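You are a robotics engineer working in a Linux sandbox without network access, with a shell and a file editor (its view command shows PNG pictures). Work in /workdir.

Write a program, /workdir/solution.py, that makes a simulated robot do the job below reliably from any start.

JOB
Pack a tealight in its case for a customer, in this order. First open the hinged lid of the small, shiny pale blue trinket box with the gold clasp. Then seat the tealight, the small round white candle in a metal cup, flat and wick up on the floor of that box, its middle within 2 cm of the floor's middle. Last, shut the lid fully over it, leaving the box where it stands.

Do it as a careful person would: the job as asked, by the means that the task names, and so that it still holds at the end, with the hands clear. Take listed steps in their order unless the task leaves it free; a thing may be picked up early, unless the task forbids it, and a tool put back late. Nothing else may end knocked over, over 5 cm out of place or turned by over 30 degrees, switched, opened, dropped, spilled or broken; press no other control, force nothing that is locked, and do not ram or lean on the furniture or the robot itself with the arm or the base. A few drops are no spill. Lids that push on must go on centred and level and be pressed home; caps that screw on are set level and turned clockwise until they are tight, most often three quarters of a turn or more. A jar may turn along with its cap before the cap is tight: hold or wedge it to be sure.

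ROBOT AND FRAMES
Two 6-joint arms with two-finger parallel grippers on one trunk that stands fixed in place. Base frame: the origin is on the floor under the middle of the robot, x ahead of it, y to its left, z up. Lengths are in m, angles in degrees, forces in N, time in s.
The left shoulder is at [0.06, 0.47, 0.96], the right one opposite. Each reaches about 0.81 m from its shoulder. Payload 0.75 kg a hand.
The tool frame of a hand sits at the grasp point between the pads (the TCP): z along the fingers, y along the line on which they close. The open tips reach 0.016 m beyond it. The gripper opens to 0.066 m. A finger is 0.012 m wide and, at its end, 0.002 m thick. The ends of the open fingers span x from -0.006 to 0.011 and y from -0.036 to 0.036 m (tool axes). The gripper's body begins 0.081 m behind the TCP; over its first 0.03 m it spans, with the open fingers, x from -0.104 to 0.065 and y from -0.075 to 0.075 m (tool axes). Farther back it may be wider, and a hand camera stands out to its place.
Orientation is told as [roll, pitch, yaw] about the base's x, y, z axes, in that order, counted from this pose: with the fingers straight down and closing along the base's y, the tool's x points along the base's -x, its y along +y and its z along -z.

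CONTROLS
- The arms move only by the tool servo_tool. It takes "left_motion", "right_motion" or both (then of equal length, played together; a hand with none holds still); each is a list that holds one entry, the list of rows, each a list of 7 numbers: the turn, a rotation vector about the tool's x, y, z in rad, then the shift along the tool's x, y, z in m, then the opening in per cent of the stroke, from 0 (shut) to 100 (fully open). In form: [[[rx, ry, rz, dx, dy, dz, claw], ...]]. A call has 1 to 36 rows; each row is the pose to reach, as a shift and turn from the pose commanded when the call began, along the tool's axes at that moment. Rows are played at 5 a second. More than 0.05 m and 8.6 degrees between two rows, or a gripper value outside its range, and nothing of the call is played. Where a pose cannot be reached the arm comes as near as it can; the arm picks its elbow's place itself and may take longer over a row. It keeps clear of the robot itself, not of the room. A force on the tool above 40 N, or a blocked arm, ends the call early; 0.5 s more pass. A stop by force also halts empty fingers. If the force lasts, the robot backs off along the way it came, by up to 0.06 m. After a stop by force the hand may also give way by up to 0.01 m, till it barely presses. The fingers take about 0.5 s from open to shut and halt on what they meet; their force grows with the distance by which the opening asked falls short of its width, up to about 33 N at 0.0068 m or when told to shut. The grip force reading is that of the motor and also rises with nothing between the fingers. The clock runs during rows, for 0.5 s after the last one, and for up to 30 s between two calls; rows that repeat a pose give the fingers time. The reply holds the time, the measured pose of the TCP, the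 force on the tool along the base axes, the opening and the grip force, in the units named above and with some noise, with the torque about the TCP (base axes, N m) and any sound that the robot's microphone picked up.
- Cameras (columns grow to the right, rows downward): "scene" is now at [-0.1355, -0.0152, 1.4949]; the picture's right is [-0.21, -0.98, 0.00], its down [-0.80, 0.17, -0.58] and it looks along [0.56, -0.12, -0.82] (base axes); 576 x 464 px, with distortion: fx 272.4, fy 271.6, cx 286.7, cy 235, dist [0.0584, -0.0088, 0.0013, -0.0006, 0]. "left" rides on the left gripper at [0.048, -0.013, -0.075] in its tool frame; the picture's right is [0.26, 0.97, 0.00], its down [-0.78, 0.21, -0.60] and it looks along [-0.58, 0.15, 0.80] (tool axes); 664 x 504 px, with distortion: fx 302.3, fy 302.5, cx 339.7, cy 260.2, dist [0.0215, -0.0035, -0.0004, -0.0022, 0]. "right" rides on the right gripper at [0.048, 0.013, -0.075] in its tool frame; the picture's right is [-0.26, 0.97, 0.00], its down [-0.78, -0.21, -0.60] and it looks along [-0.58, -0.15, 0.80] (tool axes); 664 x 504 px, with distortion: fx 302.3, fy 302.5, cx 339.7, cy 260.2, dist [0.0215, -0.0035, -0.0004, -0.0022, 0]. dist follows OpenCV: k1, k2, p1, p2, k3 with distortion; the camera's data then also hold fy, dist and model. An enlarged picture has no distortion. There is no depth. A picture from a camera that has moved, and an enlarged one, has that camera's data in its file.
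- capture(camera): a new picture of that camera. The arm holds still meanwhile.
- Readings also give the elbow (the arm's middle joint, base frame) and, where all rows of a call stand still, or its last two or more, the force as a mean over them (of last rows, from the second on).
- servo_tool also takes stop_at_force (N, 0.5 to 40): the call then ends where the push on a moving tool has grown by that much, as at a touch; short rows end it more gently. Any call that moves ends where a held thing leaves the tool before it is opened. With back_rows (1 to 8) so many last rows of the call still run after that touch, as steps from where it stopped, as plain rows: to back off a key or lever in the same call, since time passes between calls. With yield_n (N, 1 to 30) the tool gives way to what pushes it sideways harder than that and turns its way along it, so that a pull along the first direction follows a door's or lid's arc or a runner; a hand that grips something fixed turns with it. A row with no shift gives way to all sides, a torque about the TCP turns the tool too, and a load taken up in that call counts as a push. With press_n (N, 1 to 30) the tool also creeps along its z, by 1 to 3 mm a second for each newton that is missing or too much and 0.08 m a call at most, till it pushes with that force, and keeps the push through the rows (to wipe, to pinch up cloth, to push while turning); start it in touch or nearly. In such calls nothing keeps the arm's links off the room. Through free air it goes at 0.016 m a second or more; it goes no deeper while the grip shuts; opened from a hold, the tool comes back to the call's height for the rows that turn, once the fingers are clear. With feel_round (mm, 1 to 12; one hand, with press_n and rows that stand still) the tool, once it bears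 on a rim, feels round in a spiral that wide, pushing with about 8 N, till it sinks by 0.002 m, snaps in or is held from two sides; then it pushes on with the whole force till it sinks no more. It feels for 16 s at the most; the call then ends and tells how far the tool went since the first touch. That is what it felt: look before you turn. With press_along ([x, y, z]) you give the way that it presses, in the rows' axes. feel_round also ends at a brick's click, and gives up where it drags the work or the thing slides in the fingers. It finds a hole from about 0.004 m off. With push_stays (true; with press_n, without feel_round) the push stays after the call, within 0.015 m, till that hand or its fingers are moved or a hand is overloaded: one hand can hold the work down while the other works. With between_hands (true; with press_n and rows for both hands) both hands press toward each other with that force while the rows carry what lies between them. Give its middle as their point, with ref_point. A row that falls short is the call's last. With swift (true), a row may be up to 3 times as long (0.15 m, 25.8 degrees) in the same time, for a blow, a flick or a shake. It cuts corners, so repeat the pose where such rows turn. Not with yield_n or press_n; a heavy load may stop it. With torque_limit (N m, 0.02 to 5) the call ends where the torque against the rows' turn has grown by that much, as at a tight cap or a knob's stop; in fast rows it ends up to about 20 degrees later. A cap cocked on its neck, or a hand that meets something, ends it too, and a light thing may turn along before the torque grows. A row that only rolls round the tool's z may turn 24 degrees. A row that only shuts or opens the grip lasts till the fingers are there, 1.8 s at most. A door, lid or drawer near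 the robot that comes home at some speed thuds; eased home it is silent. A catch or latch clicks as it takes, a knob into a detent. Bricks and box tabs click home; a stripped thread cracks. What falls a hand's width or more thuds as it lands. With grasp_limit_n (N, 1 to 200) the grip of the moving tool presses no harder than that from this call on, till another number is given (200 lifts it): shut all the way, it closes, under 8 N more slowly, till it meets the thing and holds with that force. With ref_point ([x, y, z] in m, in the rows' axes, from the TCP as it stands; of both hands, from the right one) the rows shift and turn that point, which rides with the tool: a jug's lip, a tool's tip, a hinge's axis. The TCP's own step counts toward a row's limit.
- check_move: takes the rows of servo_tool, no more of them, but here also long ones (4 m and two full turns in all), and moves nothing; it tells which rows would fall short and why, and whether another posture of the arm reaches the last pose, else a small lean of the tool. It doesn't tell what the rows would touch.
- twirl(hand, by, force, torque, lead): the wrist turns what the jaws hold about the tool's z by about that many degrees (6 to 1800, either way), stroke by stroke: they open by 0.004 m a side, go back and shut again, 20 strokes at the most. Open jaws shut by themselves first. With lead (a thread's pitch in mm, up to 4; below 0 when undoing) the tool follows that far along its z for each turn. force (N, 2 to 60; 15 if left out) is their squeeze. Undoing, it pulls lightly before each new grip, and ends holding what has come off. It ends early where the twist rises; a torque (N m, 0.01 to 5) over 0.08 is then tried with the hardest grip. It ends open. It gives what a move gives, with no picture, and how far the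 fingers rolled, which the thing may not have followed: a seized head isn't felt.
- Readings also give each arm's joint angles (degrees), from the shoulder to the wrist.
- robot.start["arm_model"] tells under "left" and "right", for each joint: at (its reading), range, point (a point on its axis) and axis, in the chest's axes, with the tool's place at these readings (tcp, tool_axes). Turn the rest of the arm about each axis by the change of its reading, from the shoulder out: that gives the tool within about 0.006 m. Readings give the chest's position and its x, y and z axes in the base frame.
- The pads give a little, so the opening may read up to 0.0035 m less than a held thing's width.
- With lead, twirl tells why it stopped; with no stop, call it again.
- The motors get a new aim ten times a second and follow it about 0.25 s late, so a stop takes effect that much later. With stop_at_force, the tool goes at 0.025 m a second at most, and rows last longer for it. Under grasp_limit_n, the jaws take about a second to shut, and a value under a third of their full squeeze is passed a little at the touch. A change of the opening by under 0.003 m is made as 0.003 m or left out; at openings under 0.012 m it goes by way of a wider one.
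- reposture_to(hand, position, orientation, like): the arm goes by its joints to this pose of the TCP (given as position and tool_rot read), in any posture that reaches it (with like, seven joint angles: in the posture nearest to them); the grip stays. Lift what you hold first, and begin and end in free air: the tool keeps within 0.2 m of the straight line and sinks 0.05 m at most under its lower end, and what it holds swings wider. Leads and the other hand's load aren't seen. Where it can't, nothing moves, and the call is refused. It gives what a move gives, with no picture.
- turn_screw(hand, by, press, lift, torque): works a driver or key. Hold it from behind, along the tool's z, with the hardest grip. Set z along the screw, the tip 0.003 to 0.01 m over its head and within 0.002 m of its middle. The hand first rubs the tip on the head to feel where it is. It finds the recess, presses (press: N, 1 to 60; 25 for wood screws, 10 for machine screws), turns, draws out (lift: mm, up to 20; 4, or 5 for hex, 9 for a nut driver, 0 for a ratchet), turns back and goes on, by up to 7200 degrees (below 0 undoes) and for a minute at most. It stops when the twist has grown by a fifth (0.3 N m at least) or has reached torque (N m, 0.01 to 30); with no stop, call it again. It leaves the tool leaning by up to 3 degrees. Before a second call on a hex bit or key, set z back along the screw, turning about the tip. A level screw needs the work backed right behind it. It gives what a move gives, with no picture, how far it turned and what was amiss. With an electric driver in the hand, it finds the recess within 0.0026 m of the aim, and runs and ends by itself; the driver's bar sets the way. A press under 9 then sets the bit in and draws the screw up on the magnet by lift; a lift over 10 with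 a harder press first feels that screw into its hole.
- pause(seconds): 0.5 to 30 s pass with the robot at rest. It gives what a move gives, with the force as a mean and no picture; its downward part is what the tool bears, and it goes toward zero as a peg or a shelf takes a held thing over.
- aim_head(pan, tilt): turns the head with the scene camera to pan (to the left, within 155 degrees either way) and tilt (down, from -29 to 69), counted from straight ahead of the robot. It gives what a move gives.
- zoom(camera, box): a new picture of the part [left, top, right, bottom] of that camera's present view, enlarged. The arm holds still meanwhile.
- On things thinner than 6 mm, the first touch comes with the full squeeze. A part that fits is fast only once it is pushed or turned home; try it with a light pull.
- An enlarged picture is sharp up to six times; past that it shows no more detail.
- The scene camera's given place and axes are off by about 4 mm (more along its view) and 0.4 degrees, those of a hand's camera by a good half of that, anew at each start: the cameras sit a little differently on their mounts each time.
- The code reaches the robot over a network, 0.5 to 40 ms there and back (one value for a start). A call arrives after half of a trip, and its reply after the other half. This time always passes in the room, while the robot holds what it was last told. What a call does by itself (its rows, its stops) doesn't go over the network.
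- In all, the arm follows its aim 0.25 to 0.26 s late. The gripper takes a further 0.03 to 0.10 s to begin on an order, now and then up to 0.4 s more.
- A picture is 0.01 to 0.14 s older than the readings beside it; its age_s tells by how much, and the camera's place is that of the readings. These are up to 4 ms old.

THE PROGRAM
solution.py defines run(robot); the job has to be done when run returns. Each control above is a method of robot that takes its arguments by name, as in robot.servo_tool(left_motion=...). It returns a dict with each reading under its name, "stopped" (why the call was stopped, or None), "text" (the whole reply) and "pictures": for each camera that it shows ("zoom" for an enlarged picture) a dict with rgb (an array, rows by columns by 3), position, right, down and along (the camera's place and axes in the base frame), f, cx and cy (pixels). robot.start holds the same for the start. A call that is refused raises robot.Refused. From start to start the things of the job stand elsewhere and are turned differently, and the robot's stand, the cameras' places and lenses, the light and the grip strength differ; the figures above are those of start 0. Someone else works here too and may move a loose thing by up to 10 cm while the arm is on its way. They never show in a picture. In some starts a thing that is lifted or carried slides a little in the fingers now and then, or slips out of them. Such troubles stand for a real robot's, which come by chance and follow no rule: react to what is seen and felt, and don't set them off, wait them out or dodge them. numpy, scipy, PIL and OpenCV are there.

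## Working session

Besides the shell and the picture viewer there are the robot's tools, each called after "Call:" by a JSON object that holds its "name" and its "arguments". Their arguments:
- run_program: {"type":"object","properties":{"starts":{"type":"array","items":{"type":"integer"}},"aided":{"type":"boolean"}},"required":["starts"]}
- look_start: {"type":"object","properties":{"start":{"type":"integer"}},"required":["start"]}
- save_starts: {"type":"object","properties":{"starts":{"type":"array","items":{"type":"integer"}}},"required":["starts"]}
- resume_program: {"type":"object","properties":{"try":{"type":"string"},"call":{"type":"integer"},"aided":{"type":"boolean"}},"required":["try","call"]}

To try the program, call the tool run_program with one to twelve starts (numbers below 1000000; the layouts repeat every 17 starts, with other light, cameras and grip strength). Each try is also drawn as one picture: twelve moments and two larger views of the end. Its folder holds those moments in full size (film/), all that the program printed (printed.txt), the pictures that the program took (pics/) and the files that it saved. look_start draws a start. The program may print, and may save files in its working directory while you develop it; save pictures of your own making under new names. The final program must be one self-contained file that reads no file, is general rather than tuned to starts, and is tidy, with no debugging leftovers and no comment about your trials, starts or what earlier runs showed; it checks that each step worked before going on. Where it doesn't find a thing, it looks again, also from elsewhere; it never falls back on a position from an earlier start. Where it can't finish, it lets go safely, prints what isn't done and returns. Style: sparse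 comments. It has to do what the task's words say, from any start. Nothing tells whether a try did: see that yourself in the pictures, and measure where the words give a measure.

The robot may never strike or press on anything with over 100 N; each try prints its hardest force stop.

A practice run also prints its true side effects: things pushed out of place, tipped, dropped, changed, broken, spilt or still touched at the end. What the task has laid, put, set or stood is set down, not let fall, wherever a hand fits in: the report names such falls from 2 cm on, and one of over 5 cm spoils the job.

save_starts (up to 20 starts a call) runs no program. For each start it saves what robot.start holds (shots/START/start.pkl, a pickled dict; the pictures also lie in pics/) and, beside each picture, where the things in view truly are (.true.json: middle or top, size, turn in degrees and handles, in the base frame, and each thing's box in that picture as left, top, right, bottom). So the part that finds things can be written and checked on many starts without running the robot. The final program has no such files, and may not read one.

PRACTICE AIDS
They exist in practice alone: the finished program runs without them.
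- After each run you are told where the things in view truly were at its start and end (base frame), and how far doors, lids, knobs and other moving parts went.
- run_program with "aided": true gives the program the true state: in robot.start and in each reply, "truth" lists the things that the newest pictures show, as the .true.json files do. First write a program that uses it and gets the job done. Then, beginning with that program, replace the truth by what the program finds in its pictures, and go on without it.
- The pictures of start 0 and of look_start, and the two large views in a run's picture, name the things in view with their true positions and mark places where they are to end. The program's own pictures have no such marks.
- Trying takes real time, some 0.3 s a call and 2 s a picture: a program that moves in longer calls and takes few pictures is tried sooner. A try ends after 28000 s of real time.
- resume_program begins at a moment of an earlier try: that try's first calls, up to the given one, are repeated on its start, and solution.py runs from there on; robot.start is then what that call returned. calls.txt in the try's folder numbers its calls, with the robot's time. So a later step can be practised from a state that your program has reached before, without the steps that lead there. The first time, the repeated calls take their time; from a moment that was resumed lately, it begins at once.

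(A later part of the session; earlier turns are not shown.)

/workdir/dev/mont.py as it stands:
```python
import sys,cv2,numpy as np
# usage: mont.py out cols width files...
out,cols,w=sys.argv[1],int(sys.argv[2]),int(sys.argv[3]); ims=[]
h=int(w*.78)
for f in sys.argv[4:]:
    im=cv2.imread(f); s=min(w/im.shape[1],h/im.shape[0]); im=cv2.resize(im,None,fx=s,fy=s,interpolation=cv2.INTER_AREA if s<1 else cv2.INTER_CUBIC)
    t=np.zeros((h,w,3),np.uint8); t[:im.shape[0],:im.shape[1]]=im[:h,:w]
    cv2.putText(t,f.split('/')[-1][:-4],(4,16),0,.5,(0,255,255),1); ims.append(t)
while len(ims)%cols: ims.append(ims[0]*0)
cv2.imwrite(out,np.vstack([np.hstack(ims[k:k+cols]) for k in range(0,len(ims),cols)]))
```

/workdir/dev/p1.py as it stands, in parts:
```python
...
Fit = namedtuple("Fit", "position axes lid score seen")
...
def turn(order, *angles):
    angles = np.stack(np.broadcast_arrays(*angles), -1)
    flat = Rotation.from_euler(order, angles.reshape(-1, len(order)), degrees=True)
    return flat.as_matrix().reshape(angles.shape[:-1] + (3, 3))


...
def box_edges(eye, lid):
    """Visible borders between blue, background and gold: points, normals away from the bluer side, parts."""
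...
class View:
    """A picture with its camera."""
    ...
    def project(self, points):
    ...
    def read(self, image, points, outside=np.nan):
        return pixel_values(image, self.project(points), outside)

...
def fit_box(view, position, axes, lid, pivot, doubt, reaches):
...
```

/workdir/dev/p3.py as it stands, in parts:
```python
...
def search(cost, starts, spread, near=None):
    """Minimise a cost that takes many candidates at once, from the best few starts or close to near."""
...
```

```bash
cd /workdir/dev; cat p4.py; cat dbg.py; cat show.sh
```

```text
# ---------------------------------------------------------------- the job

def cheapest(plans):
    return min(plans, key=lambda plan: plan.cost)


def clearest(fits):
    return max(fits, key=lambda fit: fit.score)


def is_candle(view, fit):
    wick = min(wick_contrast(view, fit.position, fit.axes), 0.4)
    return fit.seen > 30 and wick > 0.1 and fit.score + wick > 0.85


class Job(Planner):
    HEAD_POSES = ((6, 48), (-16, 52), (28, 50))

    def __init__(self, robot):
        super().__init__()
        self.robot = robot
        self.arms = [Arm(robot, name) for name in ("left", "right")]
        self.head = self.scene = None
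        self.candle = None
        self.seated = False

    # Looking with the head

    def zoom(self, point, half):
        reach = half * self.scene.pixels_per_metre(point) * np.array([1, 0.8])
        middle = np.clip(self.scene.project(point), reach, self.scene.size - reach)
        box = [int(v) for v in np.r_[middle - reach, middle + reach]]
        return View(self.robot.zoom(camera="scene", box=box)["pictures"]["zoom"])

    def overviews(self):
        """Pictures of the counter, each with the middle of the area that it shows."""
        for pan, tilt in self.HEAD_POSES:
            if self.head != (pan, tilt):
                self.robot.aim_head(pan=pan, tilt=tilt)
                self.head, self.scene = (pan, tilt), View(self.robot.capture(camera="scene")["pictures"]["scene"])
            middle = WORK_MIDDLE + [0, 0.012 * (pan - self.HEAD_POSES[0][0]), 0]
            yield self.zoom(middle, 0.44), middle

    def box_near(self, guess, lids):
        view = self.zoom(guess.position + 0.05 * UP, 0.17)
        fit = clearest(fit_box(view, guess.position, guess.axes, lid, guess.position,
                               [0.02, 0.02, 0.004, 0, 0, 10, 8 if lid else 3], (24, 16, 10, 6, 4, 3)) for lid in lids)
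        ray = fit.position - view.eye
        return view, fit._replace(position=view.eye + ray * (COUNTER - view.eye[2]) / ray[2],
                                  lid=min(fit.lid, LID_OPEN) if fit.lid > 6 else 0.0)

    def find_box(self):
        if self.box:
            _, fit = self.box_near(self.box, np.linspace(0, LID_OPEN, 11))
            if fit.score > 0.5:
                self.box = fit
                return
        lids = (0, 70, 88, LID_OPEN) if self.box else (0,)
        for overview, middle in self.overviews():
            guess = clearest(box_guesses(overview, middle, WORK_HALF, lid)[0] for lid in lids)
            view, fit = self.box_near(guess, np.linspace(0, LID_OPEN, 11) if self.box else [0])
            if fit.score < 0.5:
                continue
            if fit.lid < 20:
                axes = max((fit.axes, fit.axes @ turn("Z", 180)), key=lambda a: clasp_contrast(view, fit.position, a))
                _, fit = self.box_near(fit._replace(axes=axes), [0])
            self.box = fit
            return
        raise Setback("the trinket box is not to be seen")

    def candle_in(self, overview, middle):
        for guess in candle_guesses(overview, middle + UP * CANDLE_HEIGHT, WORK_HALF, 3):
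            view = self.zoom(guess, 0.1)
            fit = fit_candle(view, guess, np.eye(3), [0.01, 0.01, 0, 0, 0, 0], (14, 9, 6, 4))
            if is_candle(view, fit):
                self.note_candle(fit.position)
                return True
        return False

    def note_candle(self, point):
        self.candle = np.r_[point[:2], COUNTER + FLOOR * self.in_box(point)]

    def find_candle(self):
        for k, (overview, middle) in enumerate(self.overviews()):
            found = self.candle_in(overview, middle)
            if k == 0 and (self.box.lid == 0 or self.clutter is None):
                shapes = [candle_points(self.candle + UP * CANDLE_HEIGHT, np.eye(3))] if found else []
                self.clutter = Clutter(overview, self.box, box_corners(self.box) + shapes)
            if found:
                return
        behind = self.box.position + 0.12 * unit((self.box.position - self.scene.eye) * [1, 1, 0])
        for spot in ([] if self.candle is None else [self.candle]) + [self.box.position, behind]:
            if self.candle_from_above(spot):
                return
        raise Setback("no tealight that stands wick up is to be seen")

    # Looking with a hand

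    def candle_from_above(self, spot):
        arm = min(self.arms, key=lambda arm: length(spot - arm.shoulder))
        outward = spot - arm.shoulder
        axes = tool_axes(np.degrees(np.arctan2(outward[1], outward[0])), 0)
        self.travel(arm, self.viewpoint(arm, spot + 0.14 * UP, axes, spot + 0.05 * ring(12), 0.04))
        view = arm.look()
        for guess in candle_guesses(view, spot + UP * CANDLE_HEIGHT, (0.2, 0.2)):
            fit = fit_candle(view, guess, np.eye(3), [0.01] * 3 + [0] * 3, (10, 6, 4, 3))
            if is_candle(view, fit):
                self.note_candle(fit.position)
                return True
        return False

    def sight_box(self, arm, view, rough):
        """Learn where the hand is from how the box looks to it; returns the size of the correction."""
        position, axes = arm.pose()
        box = self.box
        if arm.load is not None:
            view.hidden = arm.blind_spots(arm.load)
        if rough:
            offsets, shift, reaches = np.vstack([np.zeros(3), 0.016 * ring(6)]), 0.012, (30, 20, 12, 8, 5, 3)
        else:
            offsets, shift, reaches = np.zeros((1, 3)), 0.004, (20, 12, 8, 5, 3)
        doubt = [shift] * 3 + [0.7 if arm.sighted else 3] * 3 + [0 if box.lid == 0 else 4 if rough else 1.5]
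        fit = clearest(fit_box(view, box.position + offset, box.axes, box.lid, position + offset, doubt, reaches)
                       for offset in offsets @ view.axes.T)
        if fit.score < 0.4:
            raise Setback("the box is not where it was")
        spin = box.axes @ fit.axes.T
        arm.correct(box.position + spin @ (position - fit.position), spin @ axes)
        self.box = box._replace(lid=fit.lid)
        return length(arm.pose()[0] - position)

    def sight_candle(self, arm, view, rough):
        if self.in_box(self.candle):
            self.sight_box(arm, view, rough)
        top = self.candle + UP * CANDLE_HEIGHT
        for guess in [top] + candle_guesses(view, top, (0.06, 0.06), 3):
            fit = fit_candle(view, guess, np.eye(3), [0.01] * 3 + [2, 2, 0], (20, 12, 8, 5, 3))
            if is_candle(view, fit):
                self.note_candle(fit.position)
                if not self.in_box(self.candle):
                    arm.shift = arm.shift + UP * (top[2] - fit.position[2])
                return length(fit.position - top)
        raise Setback("the tealight is not where it was")

    def sight_load(self, arm, view):
        """Check that the tealight is still held, and find how it lies between the fingers."""
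        if not arm.holds(2 * CANDLE_RADIUS):
            raise Setback("the tealight has slipped from the fingers")
        position, axes = arm.pose()
        rim = arm.load[:12]
        frame = axes @ np.c_[unit(rim[0] - rim[6]), unit(rim[3] - rim[9]), unit(rim[0] - arm.load[12])]
        fit = fit_candle(view, position + axes @ rim.mean(0), frame, [0.004] * 3 + [6] * 3, (30, 20, 12, 8, 5, 3))
        if fit.score > 0.6:
            arm.load = (candle_points(fit.position, fit.axes) - position) @ axes

    # Moving

    def travel(self, arm, joints):
        for other in self.arms:
            if other is not arm:
                self.park(other)
        arm.parked = False
        arm.settle(self.route(arm, joints, 0.04 if arm.load is None else 0.022), tolerance=0.004)

    def park(self, arm):
        if not arm.parked:
            if self.clutter:
                arm.follow(self.route(arm, arm.home, 0.05), 0.04)
            arm.reposture(arm.home)
            arm.parked = True

    def line_up(self, arms, planning, marks, sight, gap=None):
        """Bring a hand to the start of the best plan, and fit the plan to what its camera sees."""
        plan = cheapest(planning(arm, None) for arm in arms)
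        for _ in range(3):
            arm = plan.arm
            if gap is not None and arm.opening != gap:
                arm.open_to(gap)
            self.travel(arm, self.viewpoint(arm, plan.position[0], plan.axes[0], marks, 0.03 if gap else 0.02))
            sight(arm, arm.look(), True)
            plan = planning(arm, plan.x)
            other = cheapest(planning(arm, None) for arm in arms) if plan.cost > 50 else plan
            if other.cost > 0.6 * plan.cost:
                break
            plan = other
        for _ in range(3):
            if plan.cost > 500:
                raise Setback("no hand can get there safely")
            self.travel(arm, arm.inverse(plan.position[0], plan.axes[0])[0])
            change = sight(arm, arm.look(), False)
            plan = planning(arm, plan.x)
            if change < 0.008:
                return plan
        raise Setback("the hand could not be lined up")

    def back_off(self, arm):
        if arm.way_out is not None:
            way, arm.way_out = arm.way_out, None
            arm.follow(way, 0.015)

    def box_marks(self):
        corners = box_corners(self.box)
        return np.vstack([corners[0][1::2], corners[1][1::2], corners[3][1::2]])

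    def swing_lid(self, last):
        def angles():
            lids = self.box.lid + (last - self.box.lid) * np.sin(np.linspace(0, np.pi / 2, 34)) ** 2
            return lids if last > 0 else np.r_[lids[lids > 12], np.arange(min(12, lids[0]), last - 0.1, -0.75)]

        plan = self.line_up(self.arms, lambda arm, near: self.swing(arm, angles(), near),
                            self.box_marks(), self.sight_box, RELEASE_GAP)
        arm, lids = plan.arm, angles()
        way = arm.inverse(plan.position, plan.axes)[0]
        arm.way_out = way[:1]
        arm.settle(way[:2], 0.012)
        arm.grip(PINCH_FORCE, TAB_WIDTH)
        reached = 0
        while reached < len(lids) - 1:
            try:
                arm.follow(way[reached + 2:-1], 0.012)
                reached = len(lids) - 1
            except Slip:
                reached = max(reached + 1, length(plan.position[1:-1] - arm.pose()[0]).argmin())
                if not arm.holds(TAB_WIDTH):
                    raise
            finally:
                position, axes = arm.pose()
                self.box = self.box._replace(lid=max(lids[reached], 0.0))
                arm.way_out = arm.inverse(position + self.off_clasp(lids[[reached]], axes), axes)[0]
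        arm.open_to(0.042)
        self.back_off(arm)

    def pick_up(self, arm, tilt):
        marks = self.box_marks() if self.in_box(self.candle) else self.candle + 0.025 * ring(12)
        plan = self.line_up([arm], lambda arm, near: self.handling(arm, self.candle, True, tilt, near), marks,
                            self.sight_candle, RELEASE_GAP + 0.004 if self.in_box(self.candle) else STROKE)
        way = arm.inverse(plan.position, plan.axes)[0]
        arm.way_out = way[-2::-1]
        arm.settle(way, 0.012)
        arm.grip(GRIP_FORCE, 2 * CANDLE_RADIUS)
        position, axes = arm.pose()
        arm.load = (candle_points(self.candle + UP * CANDLE_HEIGHT, np.eye(3)) - position) @ axes
        self.back_off(arm)
        self.sight_load(arm, arm.look())

    def set_down(self, arm, foot):
        def planning(arm, near):
            return self.handling(arm, foot, False, None, near)

        def sight(arm, view, rough):
            self.sight_load(arm, view)
            return self.sight_box(arm, view, rough)

        if self.in_box(foot):
            plan = self.line_up([arm], planning, self.box_marks(), sight)
        else:
            plan = planning(arm, None)
            self.travel(arm, arm.inverse(plan.position[0], plan.axes[0])[0])
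            self.sight_load(arm, arm.look())
            plan = planning(arm, plan.x)
        way = arm.inverse(plan.position, plan.axes)[0]
        arm.way_out = way[-2::-1]
        arm.settle(way[:-1], 0.012, 0.002)
        for height in np.arange(-0.002 if self.in_box(foot) else 0.008, -0.015, -0.003):
            arm.follow(arm.inverse(plan.position[-1:] + height * UP, plan.axes[-1:])[0], 0.005)
            if arm.pose()[0][2] > plan.position[-1, 2] + height + 0.0025:
                break
        arm.open_to(RELEASE_GAP)
        self.candle, arm.load = foot, None
        self.back_off(arm)

    def hand_over_spot(self, giver, taker, tilt):
        """A free place on the counter that both hands reach."""
        spots = self.clutter.free_spots(0.04)
        spots = spots[self.box_distance(spots + 0.07 * UP, self.box.lid)[0] > 0.055]
        chosen = []
        for spot in spots[np.argsort(np.maximum(length(spots - giver.shoulder), length(spots - taker.shoulder)))]:
            if len(chosen) < 6 and all(length(spot - other) > 0.04 for other in chosen):
                chosen.append(spot)
        if not chosen:
            raise Setback("there is no room to pass the tealight on")
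        plans = [(self.handling(giver, spot, True), self.handling(taker, spot, True, tilt), spot) for spot in chosen]
        give, _, spot = min(plans, key=lambda entry: entry[0].cost + entry[1].cost)
        return spot, give.x[1]

    def seat_candle(self):
        floor = self.box.position + UP * FLOOR
        puts = [self.handling(arm, floor, False) for arm in self.arms]
        takes = [self.handling(put.arm, self.candle, True, put.x[1]) for put in puts]
        detour = [40 + take.cost for take in takes[::-1]]
        k = int(np.argmin([put.cost + min(take.cost, extra) for put, take, extra in zip(puts, takes, detour)]))
        arm, other, tilt = self.arms[k], self.arms[1 - k], puts[k].x[1]
        if takes[k].cost > detour[k]:
            spot, giving_tilt = self.hand_over_spot(other, arm, tilt)
            self.pick_up(other, giving_tilt)
            self.set_down(other, spot)
        self.pick_up(arm, tilt)
        self.set_down(arm, floor)
        self.sight_candle(arm, arm.look(), False)
        if length(self.candle - floor) > 0.014:
            raise Setback("the tealight is off the middle of the floor")
        self.seated = True

    def let_go(self):
        """Free the hands after a setback, without dropping anything."""
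        for arm in self.arms:
            if arm.load is not None and arm.holds(2 * CANDLE_RADIUS):
                self.back_off(arm)
                self.set_down(arm, self.candle)
            elif not arm.parked:
                arm.load = None
                arm.open_to(max(arm.opening, RELEASE_GAP))
                self.back_off(arm)

    def advance(self):
        """Look at how things stand and do the next step; returns True when none is left."""
        for arm in self.arms:
            self.park(arm)
        self.find_box()
        is_open = self.box.lid > 80
        if self.seated and self.box.lid == 0:
            return True
        if self.seated:
            self.swing_lid(-1.5)
            return False
        self.find_candle()
        if is_open:
            self.seat_candle()
        else:
            self.swing_lid(LID_OPEN - 1)
        return False

    def left_to_do(self):
        steps = ["open the lid", "seat the tealight", "shut the lid"]
        return ", ".join(steps[2 if self.seated else 1 if self.box and self.box.lid > 80 else 0:])


def run(robot):
    job = Job(robot)
    troubled = False
    for _ in range(TRIES):
        try:
            if troubled:
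                job.let_go()
            troubled = False
            if job.advance():
                print("The tealight is packed and the lid is shut.")
                return
        except (Setback, robot.Refused) as trouble:
            print(f"Setback: {trouble}.")
            troubled = True
    try:
        job.let_go()
        for arm in job.arms:
            job.park(arm)
    except (Setback, robot.Refused) as trouble:
        print(f"Setback: {trouble}.")
    print(f"Not done: {job.left_to_do()}.")


# ---------------------------------------------------------------- dev only
import pickle, traceback, time
np.set_printoptions(suppress=True, precision=1, linewidth=220)
LOG = []; MOVES = []; SAVED = []; OUT = open('dbg.txt', 'w'); NOW = [0.0, 0]; FITS = []
def say(*a): print(f'[{NOW[0]:5.1f} c{NOW[1]}]', *a, file=OUT, flush=True)
class Spy:
    def __init__(s, r): s.r = r; s.start = r.start; s.Refused = r.Refused
    def __getattr__(s, n):
        def f(**k):
            o = getattr(s.r, n)(**k); NOW[0] = o.get('time_s', NOW[0]); NOW[1] += 1; LOG.append((n, k, o))
            if 'heard' in o['text'] or o['stopped']: say('!!', n, o['stopped'], [l for l in o['text'].split('\n') if 'heard' in l])
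            return o
        return f
_fit_edges = fit_edges
def fit_edges(view, image, edges, *a):
    f = _fit_edges(view, image, edges, *a); FITS.append((view, edges, f)); return f
def overlay(tag):
    if not FITS: return
    view = FITS[-1][0]; im = view.rgb[..., ::-1].copy(); im[view.hidden > .5] = im[view.hidden > .5] // 2 + np.array([0, 0, 40], 'u1')
    best = {}
    SAVED.append((tag, NOW[1], {k: getattr(view, k) for k in ('rgb', 'eye', 'axes', 'focal', 'middle', 'dist')}, view.hidden > .5, [(getattr(e, '__qualname__', ''), tuple(f)) for v, e, f in FITS if v is view]))
    for v, e, f in FITS:
        key = getattr(e, '__qualname__', '')
        if v is view and (key not in best or f.score > best[key][1].score): best[key] = (e, f)
    txt = ''
    for key, (e, f) in best.items():
        P = e((view.eye - f.position) @ f.axes, f.lid)[0]
        for u in view.project(f.position + P @ f.axes.T): cv2.circle(im, tuple(int(round(x)) for x in u), 1, (0, 0, 255), -1)
        txt += f' {f.score:.2f}/{f.seen:.0f}' + (f' lid {f.lid:.1f}' if 'box' in key else f' wick {wick_contrast(view, f.position, f.axes):.2f}')
    cv2.putText(im, txt, (5, im.shape[0] - 10), 0, .65, (0, 255, 0), 2); cv2.imwrite(f'o{NOW[1]:03d}_{tag}.jpg', im); FITS.clear()
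    return txt
def wrap(cls, name, after):
    f = getattr(cls, name)
    def g(s, *a, **k):
        r = None
        try:
            r = f(s, *a, **k); return r
        finally: after(s, r, *a, **k)
    setattr(cls, name, g)
def rv(R): return np.degrees(Rotation.from_matrix(R).as_rotvec())
def cal(arm): return f'{arm.name[0]} shift {arm.shift*1e3} dq {arm.offsets}'
def yaw(R): return round(float(np.degrees(np.arctan2(R[1, 0], R[0, 0]))), 1)
wrap(Job, 'box_near', lambda s, r, *a: say('box_near', overlay('scene'), r and (r[1].position*1e3, yaw(r[1].axes))))
wrap(Job, 'candle_in', lambda s, r, *a: say('candle_in', r, overlay('cand'), s.candle is not None and s.candle*1e3))
wrap(Job, 'candle_from_above', lambda s, r, *a: say('above', r, overlay('above'), s.candle is not None and s.candle*1e3))
wrap(Job, 'sight_box', lambda s, r, arm, v, rough: say('sight_box', int(rough), overlay('box'), r and round(r*1e3, 1), cal(arm)))
wrap(Job, 'sight_candle', lambda s, r, arm, v, rough: say('sight_candle', int(rough), overlay('candle'), r and round(r*1e3, 1), s.candle*1e3, 'rel', (s.candle-s.box.position)@s.box.axes*1e3, cal(arm)))
wrap(Job, 'sight_load', lambda s, r, arm, v: say('sight_load', overlay('load'), arm.load is not None and (arm.load.mean(0)*1e3, unit(arm.load[0]-arm.load[12])*57.3), 'gap', arm.gap))
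wrap(Job, 'line_up', lambda s, r, *a: r and say('PLAN', r.arm.name, round(r.cost), r.x*np.where(np.abs(r.x) < .02, 1e3, 1), 'stretch', r.arm.inverse(r.position, r.axes)[1].max().round(3)))
wrap(Job, 'hand_over_spot', lambda s, r, *a: say('spot', r and (r[0]*1e3, r[1])))
wrap(Arm, 'grip', lambda s, r, *a: say('grip', s.name, s.gap, LOG[-1][2][s.name+'_finger_force']))
wrap(Arm, 'open_to', lambda s, r, g: say('open', g, s.gap))
def _fol(s, r, way, step=.025):
    MOVES.append((s.name, NOW[1], step, r, s.aim.copy(), s.joints.copy(), np.array(way[-1]), s.opening))
    if step <= .012: say('  follow', step, 'miss', (s.pose()[0]-s.pose(np.array(way[-1]))[0])*1e3, 'z', round(s.pose()[0][2]*1e3, 1), 'dq', s.joints-way[-1], 'gap', s.gap, 'F', LOG[-1][2][s.name+'_force'])
wrap(Arm, 'follow', _fol)
_init = Setback.__init__
def _sb(s, m): say('SETBACK', m); _init(s, m)
Setback.__init__ = _sb
_run = run
def run(robot):
    try: _run(Spy(robot))
    except Exception: traceback.print_exc(file=OUT); traceback.print_exc(limit=-2)
    finally:
        say('end'); pickle.dump((robot.start, LOG), open('log.pkl', 'wb')); pickle.dump((MOVES, SAVED), open('dbg.pkl', 'wb'))
#!/bin/bash
for r in "$@"; do echo "== $r"; grep -vE "follow 0.012|\] open " /workdir/runs/$r/dbg.txt | sed -E 's/array\(//g; s/ +/ /g; s/\[ /[/g' | cut -c1-170; done
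```

```bash
cd /workdir/dev; ls ../runs | tail -30; bash show.sh 017_start7 | sed -n 1,90p; cat /tmp/sub.py; cat cyc.py; cat res.py
```

```text
010_start15
010_start5
011_start11
012_start5
013_start1
013_start2
013_start3
013_start4
013_start6
013_start7
014_start1
014_start2
014_start4
015_start1
015_start2
015_start4
016_start1
016_start10
016_start13
016_start14
016_start16
016_start4
016_start8
016_start9
017_start1
017_start14
017_start2
017_start3
017_start4
017_start7
== 017_start7
[5.0 c6] box_near 0.72/200 lid -0.2 ([457.6, -82.9, 920. ]), -93.9)
[5.0 c7] box_near 0.71/198 lid 0.5 ([457. , -82.9, 920. ]), 86.3)
[5.0 c9] candle_in True 0.95/60 wick 0.86 [368.6 213.2 920. ]
[16.6 c12] sight_box 1 0.81/93 lid 0.0 10.6 r shift [1.2 -2.8 0.3] dq [-1.3 -0.4 -0.4 3.9 0.4 -1.4]
[22.3 c14] sight_box 0 0.88/65 lid 0.0 1.3 r shift [1. -3.2 -0.1] dq [-1.3 -0.3 -0.4 4. 0.3 -1.5]
[22.3 c14] PLAN right 6 [-22.3 -36.3 -50.4 -1.7 -14.9 0. ] stretch 0.58
[29.8 c19] grip right 0.0238 3.1
[45.6 c27] box_near 0.75/204 lid 104.5 ([460.2, -92.8, 920. ]), 85.5)
[45.6 c27] RES {'set': (0.0537, 0.0142, 3), 'c': 9, 'arm': 'r', 'lid': 0, 'grip': (0, 6, 11, 23.8), 'end': (104, 7, 14, 23.8), 'slips': 0, 'thud': 0, 'moved': 9, 'yaw': 0
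[54.5 c30] sight_box 1 0.76/103 lid 104.1 5.8 r shift [3. -8.6 1.5] dq [-1.2 0.1 -1. 4.1 0.2 -1.1]
[61.1 c33] sight_box 0 0.86/92 lid 104.2 1.1 r shift [3.7 -9.2 1.6] dq [-1.2 0.1 -0.9 4.1 0.1 -1. ]
[61.1 c33] PLAN right 6 [-21.5 -40.1 -58.2 -1.7 0.1 0. ] stretch 0.579
[68.7 c38] grip right 0.0238 3.6
[78.7 c41] !! servo_tool None ['heard: thud']
[87.2 c47] box_near 0.76/199 lid 1.1 ([457.2, -92.4, 920. ]), 87.1)
[87.2 c47] RES {'set': (0.0537, 0.0142, 3), 'c': 27, 'arm': 'r', 'lid': 104, 'grip': (105, 3, 15, 23.8), 'end': (0, 5, 13, 23.8), 'slips': 0, 'thud': 1, 'moved': 1, 'yaw'
[97.5 c50] sight_box 1 0.79/95 lid 0.0 4.4 r shift [1.7 -9.1 2. ] dq [-0.9 0.2 -0.9 4.3 -0. -1.1]
[103.2 c52] sight_box 0 0.88/63 lid 0.0 0.7 r shift [2.1 -8.7 1.9] dq [-0.9 0.2 -0.9 4.3 -0.1 -1.2]
[103.2 c52] PLAN right 6 [-21.8 -40.9 -59.9 -0.2 0.6 0. ] stretch 0.582
[110.2 c56] grip right 0.0238 9.4
[126.0 c64] box_near 0.74/204 lid 101.0 ([460.1, -101.2, 920. ]), 87.0)
[126.0 c64] RES {'set': (0.0537, 0.0125, 7), 'c': 47, 'arm': 'r', 'lid': 0, 'grip': (0, 5, 12, 23.8), 'end': (101, 6, 13, 23.8), 'slips': 0, 'thud': 0, 'moved': 7, 'yaw':
[135.2 c67] sight_box 1 0.69/134 lid 100.5 2.2 r shift [2.1 -10.8 2.7] dq [-0.9 0.3 -0.9 4.3 -0.1 -1.1]
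[140.8 c69] sight_box 0 0.80/88 lid 100.6 1.0 r shift [2.9 -11.1 2.7] dq [-1. 0.3 -0.9 4.3 -0.1 -1. ]
[140.8 c69] PLAN right 6 [-20.7 -34.7 -48.4 -0.2 0. 0. ] stretch 0.581
[147.2 c73] grip right 0.0238 4.8
[165.7 c82] box_near 0.73/199 lid 1.3 ([458.3, -100.3, 920. ]), 87.7)
[165.7 c82] RES {'set': (0.0537, 0.0125, 7), 'c': 64, 'arm': 'r', 'lid': 101, 'grip': (101, 4, 12, 23.8), 'end': (0, 5, 10, 23.8), 'slips': 0, 'thud': 0, 'moved': 1, 'yaw
[176.8 c86] sight_box 1 0.88/95 lid 0.0 2.2 r shift [2.1 -11.3 2.9] dq [-0.8 0.3 -0.9 4.4 -0.2 -1.1]
[183.5 c89] sight_box 0 0.88/64 lid 0.0 1.5 r shift [3.2 -10.5 3.1] dq [-0.9 0.3 -0.8 4.4 -0.2 -1.2]
[183.5 c89] PLAN right 5 [-21.8 -38.6 -55.7 -0. -0.5 0. ] stretch 0.578
[188.1 c91] grip right 0.0238 3.5
[203.9 c99] box_near 0.73/206 lid 104.4 ([460.2, -106.2, 920. ]), 88.0)
[203.9 c99] RES {'set': (0.0537, 0.0125, 3), 'c': 82, 'arm': 'r', 'lid': 0, 'grip': (0, 5, 12, 23.8), 'end': (103, 5, 13, 23.8), 'slips': 0, 'thud': 0, 'moved': 4, 'yaw':
[213.8 c103] sight_box 1 0.72/211 lid 110.0 23.4 r shift [-0.2 -28.5 13.6] dq [-1.3 1.2 -2.5 5.1 -0.3 -1.2]
[219.5 c105] sight_box 0 0.73/131 lid 110.1 4.8 r shift [-0.7 -25.2 12.4] dq [-1.2 1.2 -2.4 5. -0.3 -1.2]
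[219.5 c105] PLAN right 8 [-16.6 -27.1 -42.1 -0.8 -0.3 180. ] stretch 0.592
[224.6 c109] SETBACK the right hand did not get where it was sent
[232.8 c114] box_near 0.72/206 lid 104.4 ([460.4, -105.9, 920. ]), 88.0)
[232.8 c114] RES {'set': (0.0537, 0.0125, 3), 'c': 99, 'slips': 0, 'thud': 0, 'moved': 0, 'yaw': 0}
[246.2 c118] sight_box 1 0.84/44 lid 105.2 5.8 l shift [0.3 -0. 0.1] dq [0.3 -0.1 -0.1 -0.1 -0.5 -0.3]
[252.0 c120] sight_box 0 0.76/34 lid 105.4 1.3 l shift [0. -0.4 -0.2] dq [0.3 -0. -0.1 -0.2 -0.4 -0.1]
[252.0 c120] PLAN left 12 [44.6 65.3 86.4 0.2 6.9 180. ] stretch 0.595
[258.3 c123] grip left 0.0238 5.4
[277.4 c132] box_near 0.74/199 lid 1.4 ([460.2, -101.3, 920. ]), 88.5)
[277.4 c132] RES {'set': (0.052, 0.0142, 3), 'c': 114, 'arm': 'l', 'lid': 105, 'grip': (105, 3, 14, 23.8), 'end': (0, 8, 15, 23.8), 'slips': 0, 'thud': 0, 'moved': 4, 'ya
[293.1 c138] sight_box 1 0.87/102 lid 0.0 3.8 l shift [-1.8 1.5 1.2] dq [0.3 -0.2 0.2 -0.5 -0.6 0.2]
[298.7 c140] sight_box 0 0.78/70 lid 0.0 1.0 l shift [-2.6 1.6 0.9] dq [0.3 -0.2 0.2 -0.5 -0.6 0.2]
[298.7 c140] PLAN left 11 [41.9 64.4 86.3 0.1 6.9 180. ] stretch 0.592
[303.4 c142] grip left 0.0242 3.8
[308.0 c144] !! servo_tool stopped in row 16 (left hand): the held thing left the tool; the commanded pose is now the measured one ['heard: thud']
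[308.0 c144] SETBACK stopped in row 16 (left hand): the held thing left the tool; the commanded pose is now the measured one
[317.3 c150] box_near 0.72/199 lid 1.2 ([461.4, -102.2, 920. ]), 88.5)
[317.3 c150] RES {'set': (0.052, 0.0142, 3), 'c': 132, 'arm': 'l', 'lid': 0, 'grip': (0, 4, 12, 24.2), 'end': (0, 80, 17, 0.0), 'slips': 1, 'thud': 1, 'moved': 1, 'yaw': 
[317.3 c150] end
def sub(path, old, new):
    s=open('/workdir/dev/'+path).read(); assert s.count(old)==1,(path,old,s.count(old)); open('/workdir/dev/'+path,'w').write(s.replace(old,new))
def between(path, a, b, new):
    s=open('/workdir/dev/'+path).read(); i=s.index(a); j=s.index(b,i) if b else len(s); open('/workdir/dev/'+path,'w').write(s[:i]+new+s[j:])
SETS = [(0.0537, 0.0125, 3), (0.052, 0.0142, 3), (0.0537, 0.0142, 3), (0.0537, 0.0125, 7)]
RES = []
def truth_lid():
    for n, k, o in LOG[::-1]:
        for t in o.get('truth', []):
            if t['name'] == 'blue trinket box lid':
                return t['now'], np.array(t['pivot']), np.cross(UP, np.array(t['axis']))
def tab_look(job, arm, tag):
    v = arm.look(); p, R = arm.pose(); box = job.box; now, piv, x = truth_lid()
    f = fit_box(v, box.position, box.axes, now, p, [.006] * 3 + [1] * 3 + [1], (24, 16, 10, 6, 4, 3)); FITS.clear()
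    c = (f.position + f.axes @ (HINGE + turn('Y', -f.lid) @ (np.array([.052, 0, .048]) - HINGE)) - p) @ R
    RES[-1][tag] = (round(now), round(c[0] * 1e3), round(c[2] * 1e3), round(arm.gap * 1e3, 1))
    c = np.round(v.project(p + R @ np.array([.003, 0, .012]))).astype(int)
    cv2.imwrite(f'a{NOW[1]:03d}_{tag}.jpg', cv2.resize((255*(v.rgb[c[1]-60:c[1]+60, c[0]-80:c[0]+80, ::-1]/255.)**.6).astype('u1'), None, fx=2, fy=2, interpolation=cv2.INTER_CUBIC))
JOB = []
def after_grip(s, r, *a):
    RES[-1]['arm'] = s.name[0]; RES[-1]['lid'] = round(JOB[0].box.lid); tab_look(JOB[0], s, 'grip')
wrap(Arm, 'grip', after_grip)
_open = Arm.open_to
def open_to(s, gap):
    if s.opening == 0: tab_look(JOB[0], s, 'end')
    _open(s, gap)
Arm.open_to = open_to
def _run(robot):
    global PINCH_FORCE
    job = Job(robot); JOB.append(job)
    for arm in job.arms: job.park(arm)
    job.find_box(); job.find_candle()
    k = int(abs(job.box.position[0]) * 1e4) % len(SETS)
    for T, Z, F in SETS[k:] + SETS[:k]:
        TAB[0], PAD[2], PINCH_FORCE = T, Z, F
        for _ in range(2):
            ref = truth_lid(); n = len(LOG); RES.append(dict(set=(T, Z, F), c=NOW[1]))
            try: job.swing_lid(LID_OPEN - 1 if job.box.lid < 20 else -1.5)
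            except Setback: job.let_go()
            for arm in job.arms: job.park(arm)
            job.find_box(); now = truth_lid()
            RES[-1].update(slips=sum(bool(o['stopped']) for _, _, o in LOG[n:]), thud=sum('thud' in o['text'] for _, _, o in LOG[n:]), moved=round(length(now[1] - ref[1]) * 1e3), yaw=round(np.degrees(np.cross(ref[2], now[2])[2])))
            say('RES', RES[-1])
    pickle.dump(RES, open('res.pkl', 'wb'))
import pickle,sys,glob,collections
R=collections.defaultdict(list)
for pat in sys.argv[1:]:
  for f in sorted(glob.glob(f'/workdir/runs/{pat}*/res.pkl')):
    for r in pickle.load(open(f,'rb')): R[r['set']].append((f.split('/')[-2][9:],r))
for k,v in R.items():
    print(k,'n',len(v),'slips',sum(r['slips']>0 for _,r in v),'thuds',sum(r['thud']>0 for _,r in v),'moved',round(sum(r['moved'] for _,r in v)/len(v),1))
    for s,r in v: print('  ',s,r['c'],r.get('arm'),r.get('lid'),*r.get('grip',())[:3],'>',*r.get('end',()),'S'*r['slips']+'T'*r['thud'],'m',r['moved'],r['yaw'])
```

```bash
cd /workdir/dev; ls ../runs/017_start7 | head -80 | tr '\n' ' '; python3 mont.py /tmp/m.jpg 3 600 ../runs/017_start7/o103_box.jpg ../runs/017_start7/o105_box.jpg ../runs/017_start7/o067_box.jpg; for r in ../runs/016_* ../runs/017_*; do grep -h "sight_box 1" $r/dbg.txt | awk '{ for(i=1;i<=NF;i++) if($i=="lid"){printf "%s%s:%s(%s) ", $(i+3), $(i+1), $(i+2), $(i-1)} }'; echo; done
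```

```text
a020_grip.jpg a022_end.jpg a039_grip.jpg a042_end.jpg a057_grip.jpg a059_end.jpg a074_grip.jpg a077_end.jpg a092_grip.jpg a094_end.jpg a124_grip.jpg a127_end.jpg a143_grip.jpg a145_end.jpg calls.txt dbg.pkl dbg.txt film film.png log.pkl o006_scene.jpg o007_scene.jpg o009_cand.jpg o012_box.jpg o014_box.jpg o027_scene.jpg o030_box.jpg o033_box.jpg o047_scene.jpg o050_box.jpg o052_box.jpg o064_scene.jpg o067_box.jpg o069_box.jpg o082_scene.jpg o086_box.jpg o089_box.jpg o099_scene.jpg o103_box.jpg o105_box.jpg o114_scene.jpg o118_box.jpg o120_box.jpg o132_scene.jpg o138_box.jpg o140_box.jpg o150_scene.jpg pics printed.txt res.pkl solution.py r0.0:7.3(0.90/112) l105.0:2.4(0.88/95) l105.0:8.9(0.92/47) 
l0.0:4.3(0.88/107) l105.0:3.0(0.93/96) l105.0:1.8(0.77/104) 
r0.0:11.0(0.89/123) r105.0:3.6(0.88/88) r105.0:3.1(0.85/125) 
l0.0:2.0(0.87/98) l0.0:2.3(0.86/101) l105.0:2.6(0.87/91) l105.0:4.7(0.91/45) 

r0.0:13.6(0.80/110) r0.0:2.3(0.77/104) r0.0:1.1(0.76/101) r0.0:1.0(0.76/104) r0.0:2.4(0.75/103) r0.0:0.8(0.75/105) r0.0:1.6(0.80/103) r0.0:2.6(0.75/101) r0.0:1.5(0.76/101) r0.0:1.5(0.77/104) r0.0:1.2(0.79/102) r0.0:2.4(0.75/101) 
l0.0:7.5(0.84/108) l105.0:10.3(0.66/120) l105.0:10.0(0.79/150) 
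l0.0:9.5(0.88/107) l105.0:3.2(0.81/91) l105.0:2.8(0.66/102) 
r0.0:7.3(0.88/117) r97.3:1.9(0.75/110) r0.0:2.6(0.87/103) r101.8:1.6(0.91/48) r0.0:3.0(0.65/118) r104.2:1.0(0.85/44) r0.0:2.2(0.86/102) r105.4:3.4(0.87/129) 
l0.0:1.9(0.88/104) l104.1:1.3(0.85/129) l0.0:1.3(0.87/101) l104.3:1.5(0.87/127) l0.0:1.3(0.84/103) l103.9:1.3(0.85/123) l0.0:0.8(0.86/103) l100.1:1.2(0.89/131) 
r0.0:0.8(0.80/92) r104.7:2.0(0.62/110) r0.0:0.8(0.84/98) r105.2:1.9(0.58/109) r0.0:1.0(0.79/98) r105.2:3.4(0.75/122) r0.0:2.4(0.81/92) r103.0:2.4(0.60/111) 
l0.0:6.7(0.89/100) l102.1:0.8(0.56/100) l0.0:2.8(0.86/101) l104.5:1.1(0.74/124) l0.0:1.6(0.89/101) l104.1:0.7(0.78/103) l0.0:1.6(0.88/101) l104.6:1.1(0.73/124) 
l0.0:12.3(0.88/123) l104.9:0.8(0.67/112) l0.0:1.3(0.90/111) l104.5:1.1(0.75/107) l0.0:1.1(0.91/111) l101.7:2.2(0.71/106) l0.0:1.1(0.88/119) l101.6:1.6(0.84/124) 
r0.0:10.6(0.81/93) r104.1:5.8(0.76/103) r0.0:4.4(0.79/95) r100.5:2.2(0.69/134) r0.0:2.2(0.88/95) r110.0:23.4(0.72/211) l105.2:5.8(0.84/44) l0.0:3.8(0.87/102) 
```

View /tmp/m.jpg

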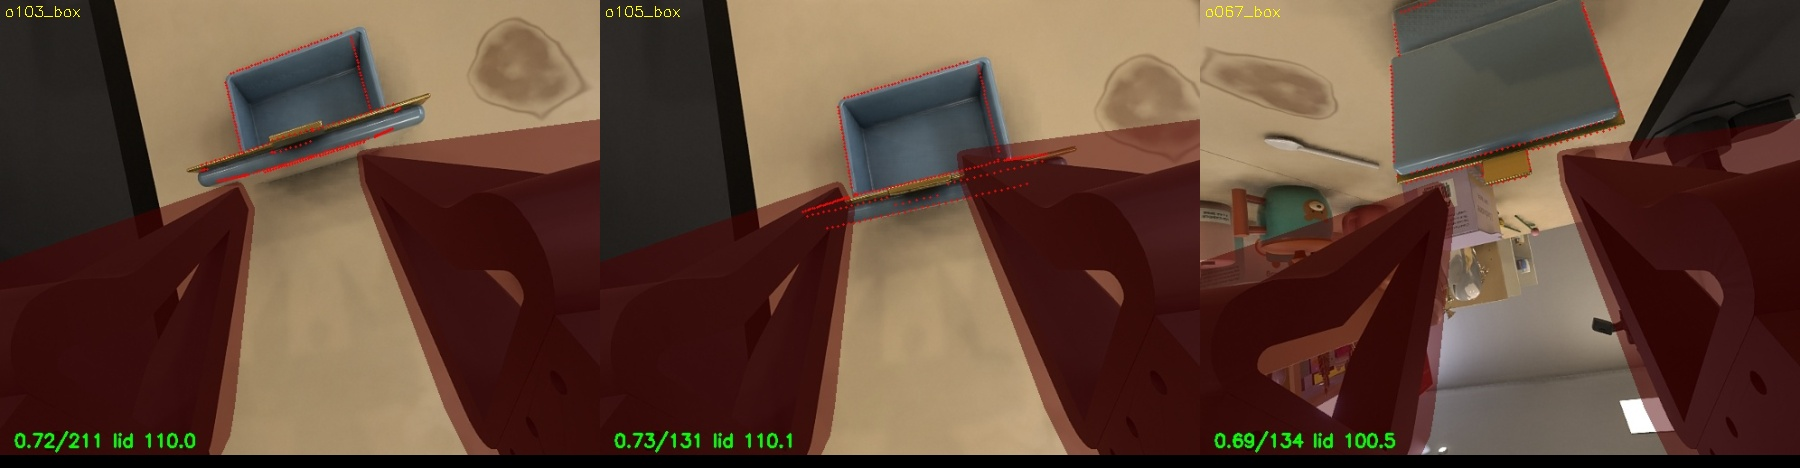

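```bash
cd /workdir/dev; cat > /tmp/t1.py <<'E'
import pickle,sys
exec(open('/workdir/dev/p1.py').read())
np.set_printoptions(suppress=True, precision=1, linewidth=200)
M,S=pickle.load(open('/workdir/runs/017_start7/dbg.pkl','rb'))
for tag,c,v,h,fits in S:
    if c in (99,103,105):
        print(tag,c,v['eye']*1e3)
        for n,f in fits: print('  ',f[0]*1e3, Rotation.from_matrix(f[1]).as_euler('zyx',degrees=True), round(f[2],1), round(f[3],2), round(f[4]))
E
python3 /tmp/t1.py; cat /tmp/ds.py | head -60
```

```text
scene 99 [-127.8    8.2 1503.9]
   [ 440.6 -102.   925.8] [88.2  0.  -0. ] -0.2 0.57 199
   [ 440.3 -101.9  925.9] [88.2  0.  -0. ] 0.0 0.57 199
   [ 454.  -101.6  924.9] [88.3  0.  -0. ] 3.3 0.39 199
   [ 457.9 -100.   920.7] [88.6  0.  -0. ] 22.2 0.24 182
   [458.5 -96.8 920.9] [88.7  0.  -0. ] 39.1 0.21 188
   [459.5 -94.5 920.7] [88.8  0.  -0. ] 52.3 0.24 186
   [ 460.4 -101.2  920. ] [93.9  0.  -0. ] 64.7 0.11 202
   [ 459.9 -106.3  920. ] [87.8  0.  -0. ] 72.9 0.3 217
   [ 459.7 -106.2  920.2] [87.9  0.  -0. ] 75.3 0.41 220
   [ 459.1 -105.9  920.6] [88.2  0.  -0. ] 96.8 0.44 205
   [ 462.2 -106.6  918. ] [88.  0. -0.] 104.4 0.73 206
box 103 [ 468.4 -231.5 1175.8]
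   [466.7 -88.2 901.6] [88.3 -0.3 -0.3] 110.3 0.56 211
   [467.5 -87.  898.7] [88.3 -0.1 -0.2] 110.1 0.7 211
   [ 461.2 -106.7  923.6] [88.3 -0.2  0.4] 110.5 0.67 154
   [455.6 -89.  902.3] [88.4  0.5 -0.4] 109.5 0.58 208
   [453.8 -87.4 899.7] [88.4 -0.  -0.4] 109.8 0.7 210
   [453.8 -87.4 899.6] [88.5  0.1 -0.5] 110.0 0.72 211
   [467.5 -87.  898.7] [88.3 -0.1 -0.3] 110.2 0.72 211
box 105 [ 467.8 -226.2 1175.2]
   [ 462.9 -110.2  923.7] [87.9 -0.3  0.2] 110.1 0.73 131
import pickle,glob,sys,os
exec(open('/workdir/dev/p1.py').read()+open('/workdir/dev/p2.py').read())
class R: pass
def truth_box(o):
    for t in o.get('truth', []):
        if t['name']=='blue trinket box lid':
            x=unit(np.cross(UP,np.array(t['axis']))); A=np.c_[x,np.cross(UP,x),UP]
            p=np.array(t['pivot'])-A@HINGE; p[2]=COUNTER
            return p,A,t['now']
def do(run):
    st,LOG=pickle.load(open(run+'/log.pkl','rb'))
    r=R(); r.start=st
    arms={n:Arm(r,n) for n in('left','right')}
    out=[];prev={n:arms[n].joints.copy() for n in arms}; dirs={n:np.zeros(6) for n in arms}
    for i,(n,k,o) in enumerate(LOG):
        for nm,a in arms.items():
            if nm+'_joint angles' in o:
                a.note(o); d=a.joints-prev[nm]; dirs[nm]=np.where(abs(d)>.25,np.sign(d),dirs[nm]); prev[nm]=np.where(abs(d)>.25,a.joints,prev[nm])
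        if n!='capture' or k['camera']=='scene': continue
        tb=truth_box(o)
        if tb is None: continue
        a=arms[k['camera']]; v=View(o['pictures'][a.name]); p,A=a.pose()
        if length(p-tb[0])>.25: continue
        v.eye,v.axes=p+A@a.lens.eye,A@a.lens.axes
        held=abs(a.gap-.0375)<.003
        v.hidden=a.blind_spots(np.array([.004,0,.012])+.024*np.vstack([ring(12),ring(12)@turn('Y',90),ring(12)@turn('X',90)]) if held else None)
        offs=np.vstack([np.zeros(3),.012*ring(6)])@v.axes.T
        f=max((fit_box(v,tb[0]+d,tb[1],tb[2],p+d,[.012]*3+[3]*3+[.3],(30,20,12,8,5,3)) for d in offs),key=lambda f:f.score)
        f=fit_box(v,f.position,f.axes,f.lid,p,[.02]*3+[6]*3+[.3],(8,5,3,3))
        if f.score<.5: continue
        spin=tb[1]@f.axes.T; P=tb[0]+spin@(p-f.position); Q=spin@A
        a.correct(P,Q)
        out.append(dict(run=os.path.basename(run),call=i+1,arm=a.name,q=a.joints.copy(),P=P,Q=Q,score=f.score,seen=f.seen,gap=a.gap,lid=tb[2],dirs=dirs[a.name].copy(),box=tb[0],A=tb[1],dist=length(p-tb[0])))
    return out
if __name__=='__main__':
    from multiprocessing import Pool
    runs=[r for r in sorted(glob.glob('/workdir/runs/0*')) if int(os.path.basename(r)[:3])>=8 and os.path.exists(r+'/log.pkl')]
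    D=sum(Pool(2).map(do,runs,1),[])
    pickle.dump(D,open('/tmp/ds.pkl','wb')); print(len(D))
```

```bash
cd /workdir/dev; cat > /tmp/hv.py <<'E'
import pickle,sys,glob,os
SRC=open('/workdir/dev/p1.py').read()
exec(SRC)
np.set_printoptions(suppress=True, precision=1, linewidth=200)
def mkview(v,h):
    w=View(dict(rgb=v['rgb'],position=v['eye'],right=v['axes'][:,0],down=v['axes'][:,1],along=v['axes'][:,2],f=v['focal'][0],fy=v['focal'][1],cx=v['middle'][0],cy=v['middle'][1],dist=v['dist']))
    w.hidden=h.astype('f4'); return w
def draw(v,f,k=1):
    im=v.rgb[...,::-1].copy()
    if k>1: im=cv2.resize(im,None,fx=k,fy=k,interpolation=cv2.INTER_CUBIC)
    P=box_edges((v.eye-f.position)@f.axes,f.lid)[0]
    for u in v.project(f.position+P@f.axes.T): cv2.circle(im,tuple(int(round((x+.5)*k-.5)) for x in u),1,(0,0,255),-1)
    return im
E
cat > /tmp/t1.py <<'E'
exec(open('/tmp/hv.py').read())
M,S=pickle.load(open('/workdir/runs/017_start7/dbg.pkl','rb'))
ims=[]
for tag,c,v,h,fits in S:
    if c in (103,):
        w=mkview(v,h); p0=np.array([.4602,-.1062,.92]); A=turn('Z',88.)
        piv=w.eye+w.axes[:,2]*.09
        ims.append(draw(w,Fit(p0,A,104.4,0,0),2)[:500,300:1000])
        for doubt,reach in (([.004]*3+[.7]*3+[1.5],(20,12,8,5,3)),([.004]*3+[.7]*3+[.5],(12,8,5,3,3))):
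            f=fit_box(w,p0,A,104.4,piv,doubt,reach); print(f.position*1e3,f.lid,f.score,f.seen)
            ims.append(draw(w,f,2)[:500,300:1000])
cv2.imwrite('/tmp/m.jpg',np.hstack(ims))
E
python3 /tmp/t1.py
```

```text
[ 460.7 -104.4  920.8] 104.34722467864857 0.5206083665365604 213.4
[ 461.2 -105.8  922.5] 104.31797840342102 0.6122437453260108 207.0
```

View /tmp/m.jpg

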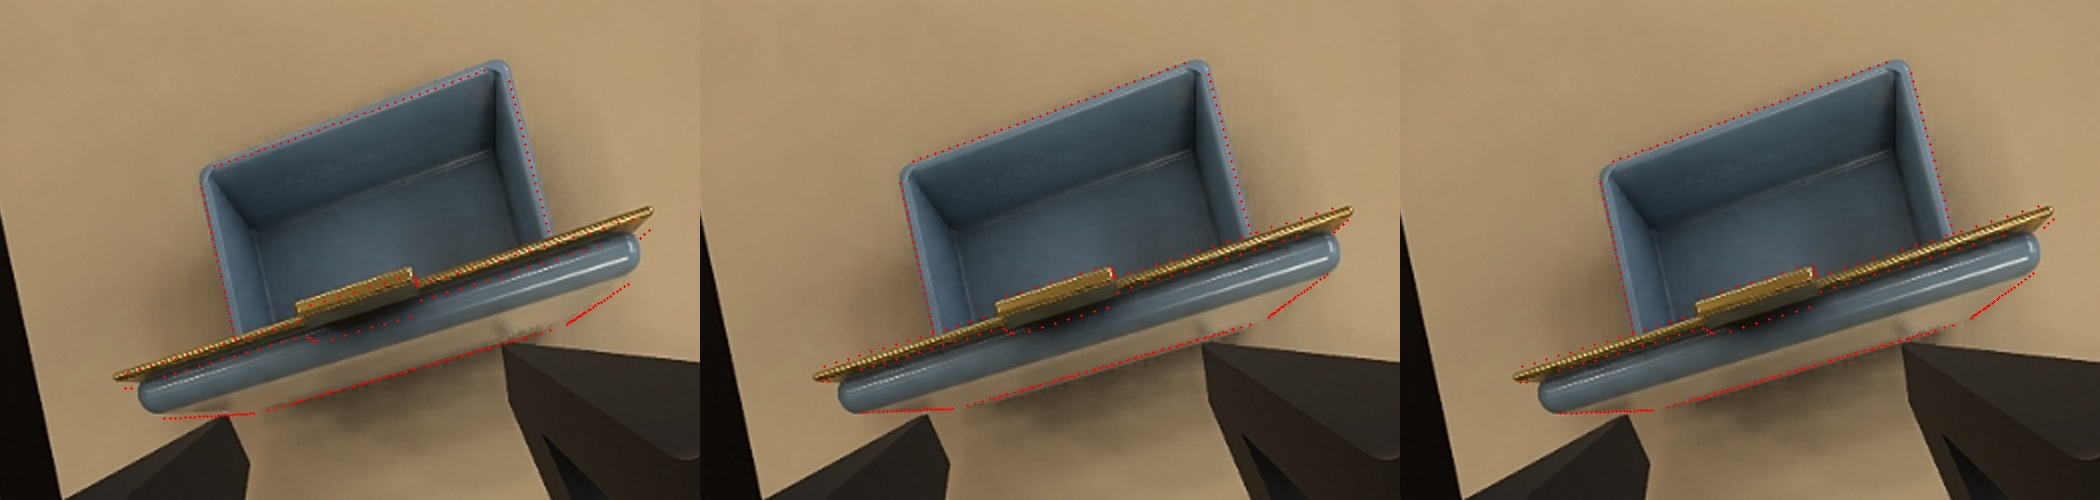

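```bash
cd /workdir/dev; grep -A8 "c105\] PLAN" ../runs/017_start7/dbg.txt | cut -c1-200; python3 - <<'E'
import re,glob,numpy as np
first=[]
for f in glob.glob('/workdir/runs/01[67]*/dbg.txt'):
    L=open(f).read().split('\n')
    for a,b in zip(L,L[1:]):
        if 'PLAN' in a and 'follow' in b:
            m=re.search(r'miss \[(.*?)\]',b); first.append(np.linalg.norm([float(x) for x in m.group(1).split()]))
print(np.round(np.sort(first),1))
E
cat /tmp/bench.py
```

```text
[219.5 c105] PLAN right 8 [-16.6 -27.1 -42.1  -0.8  -0.3 180. ] stretch 0.592
[221.5 c106]   follow 0.012 miss [ 0.4  1.7 12.5] z 1075.6 dq [-0.2 -0.7 -0.7  1.1  0.2  0. ] gap 0.0452 F [2.7, -1.5, 15.8]
[222.6 c107]   follow 0.012 miss [ 0.4  1.5 12.4] z 1075.6 dq [-0.3 -0.8 -0.4  1.5 -0.  -0.5] gap 0.0452 F [4.9, -3.0, 18.7]
[223.7 c108]   follow 0.012 miss [ 0.8 -1.  11.8] z 1075.0 dq [-0.4 -1.2  0.1  1.  -0.5  0. ] gap 0.0456 F [7.6, -4.5, 25.2]
[224.6 c109]   follow 0.012 miss [ 0.7  1.3 12. ] z 1075.1 dq [ 0.1 -0.8 -0.9 -0.1 -0.   1. ] gap 0.046 F [-7.0, -9.1, 17.0]
[224.6 c109] SETBACK the right hand did not get where it was sent
[225.7 c110] open 0.046 0.0464
[232.8 c114] box_near  0.72/206 lid 104.4 (array([ 460.4, -105.9,  920. ]), 88.0)
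[232.8 c114] RES {'set': (0.0537, 0.0125, 3), 'c': 99, 'slips': 0, 'thud': 0, 'moved': 0, 'yaw': 0}
[ 0.6  0.7  0.7  0.7  0.7  0.8  0.8  0.8  0.9  0.9  1.   1.1  1.2  1.3
  1.3  1.3  1.4  1.5  1.5  1.5  1.6  1.6  1.6  1.6  1.6  1.6  1.6  1.6
  1.6  1.6  1.6  1.6  1.7  1.7  1.8  1.8  1.8  1.8  1.8  1.9  1.9  1.9
  1.9  1.9  2.   2.   2.   2.1  2.1  2.2  2.3  2.3  2.3  2.4  2.6  2.6
  2.6  2.6  2.6  2.7  2.8  2.8  2.8  2.8  2.8  2.9  3.1  3.2  3.4  3.5
  3.6  3.6  3.6  3.6  3.7  3.7  3.7  4.3  4.4  4.5  4.5  4.7  4.7  5.8
 12.5 12.6]
import pickle,glob,os,json
exec(open('/workdir/dev/p1.py').read())
np.set_printoptions(suppress=True,precision=2,linewidth=200)
def tb(tr):
    for t in tr:
        if t['name']=='blue trinket box lid':
            x=unit(np.cross(UP,np.array(t['axis']))); A=np.c_[x,np.cross(UP,x),UP]
            p=np.array(t['pivot'])-A@HINGE; p[2]=COUNTER
            return p,A,t['now']
def tc(tr):
    for t in tr:
        if t['name']=='tealight': return np.array(t['centre'])
def zooms(first=8):
    for run in sorted(glob.glob('/workdir/runs/0*')):
        if not os.path.exists(run+'/log.pkl') or int(os.path.basename(run)[:3])<first: continue
        try: st,LOG=pickle.load(open(run+'/log.pkl','rb'))
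        except Exception as e: continue
        for i,(n,k,o) in enumerate(LOG):
            if n=='zoom' and 'truth' in o: yield os.path.basename(run),i+1,k,o
```

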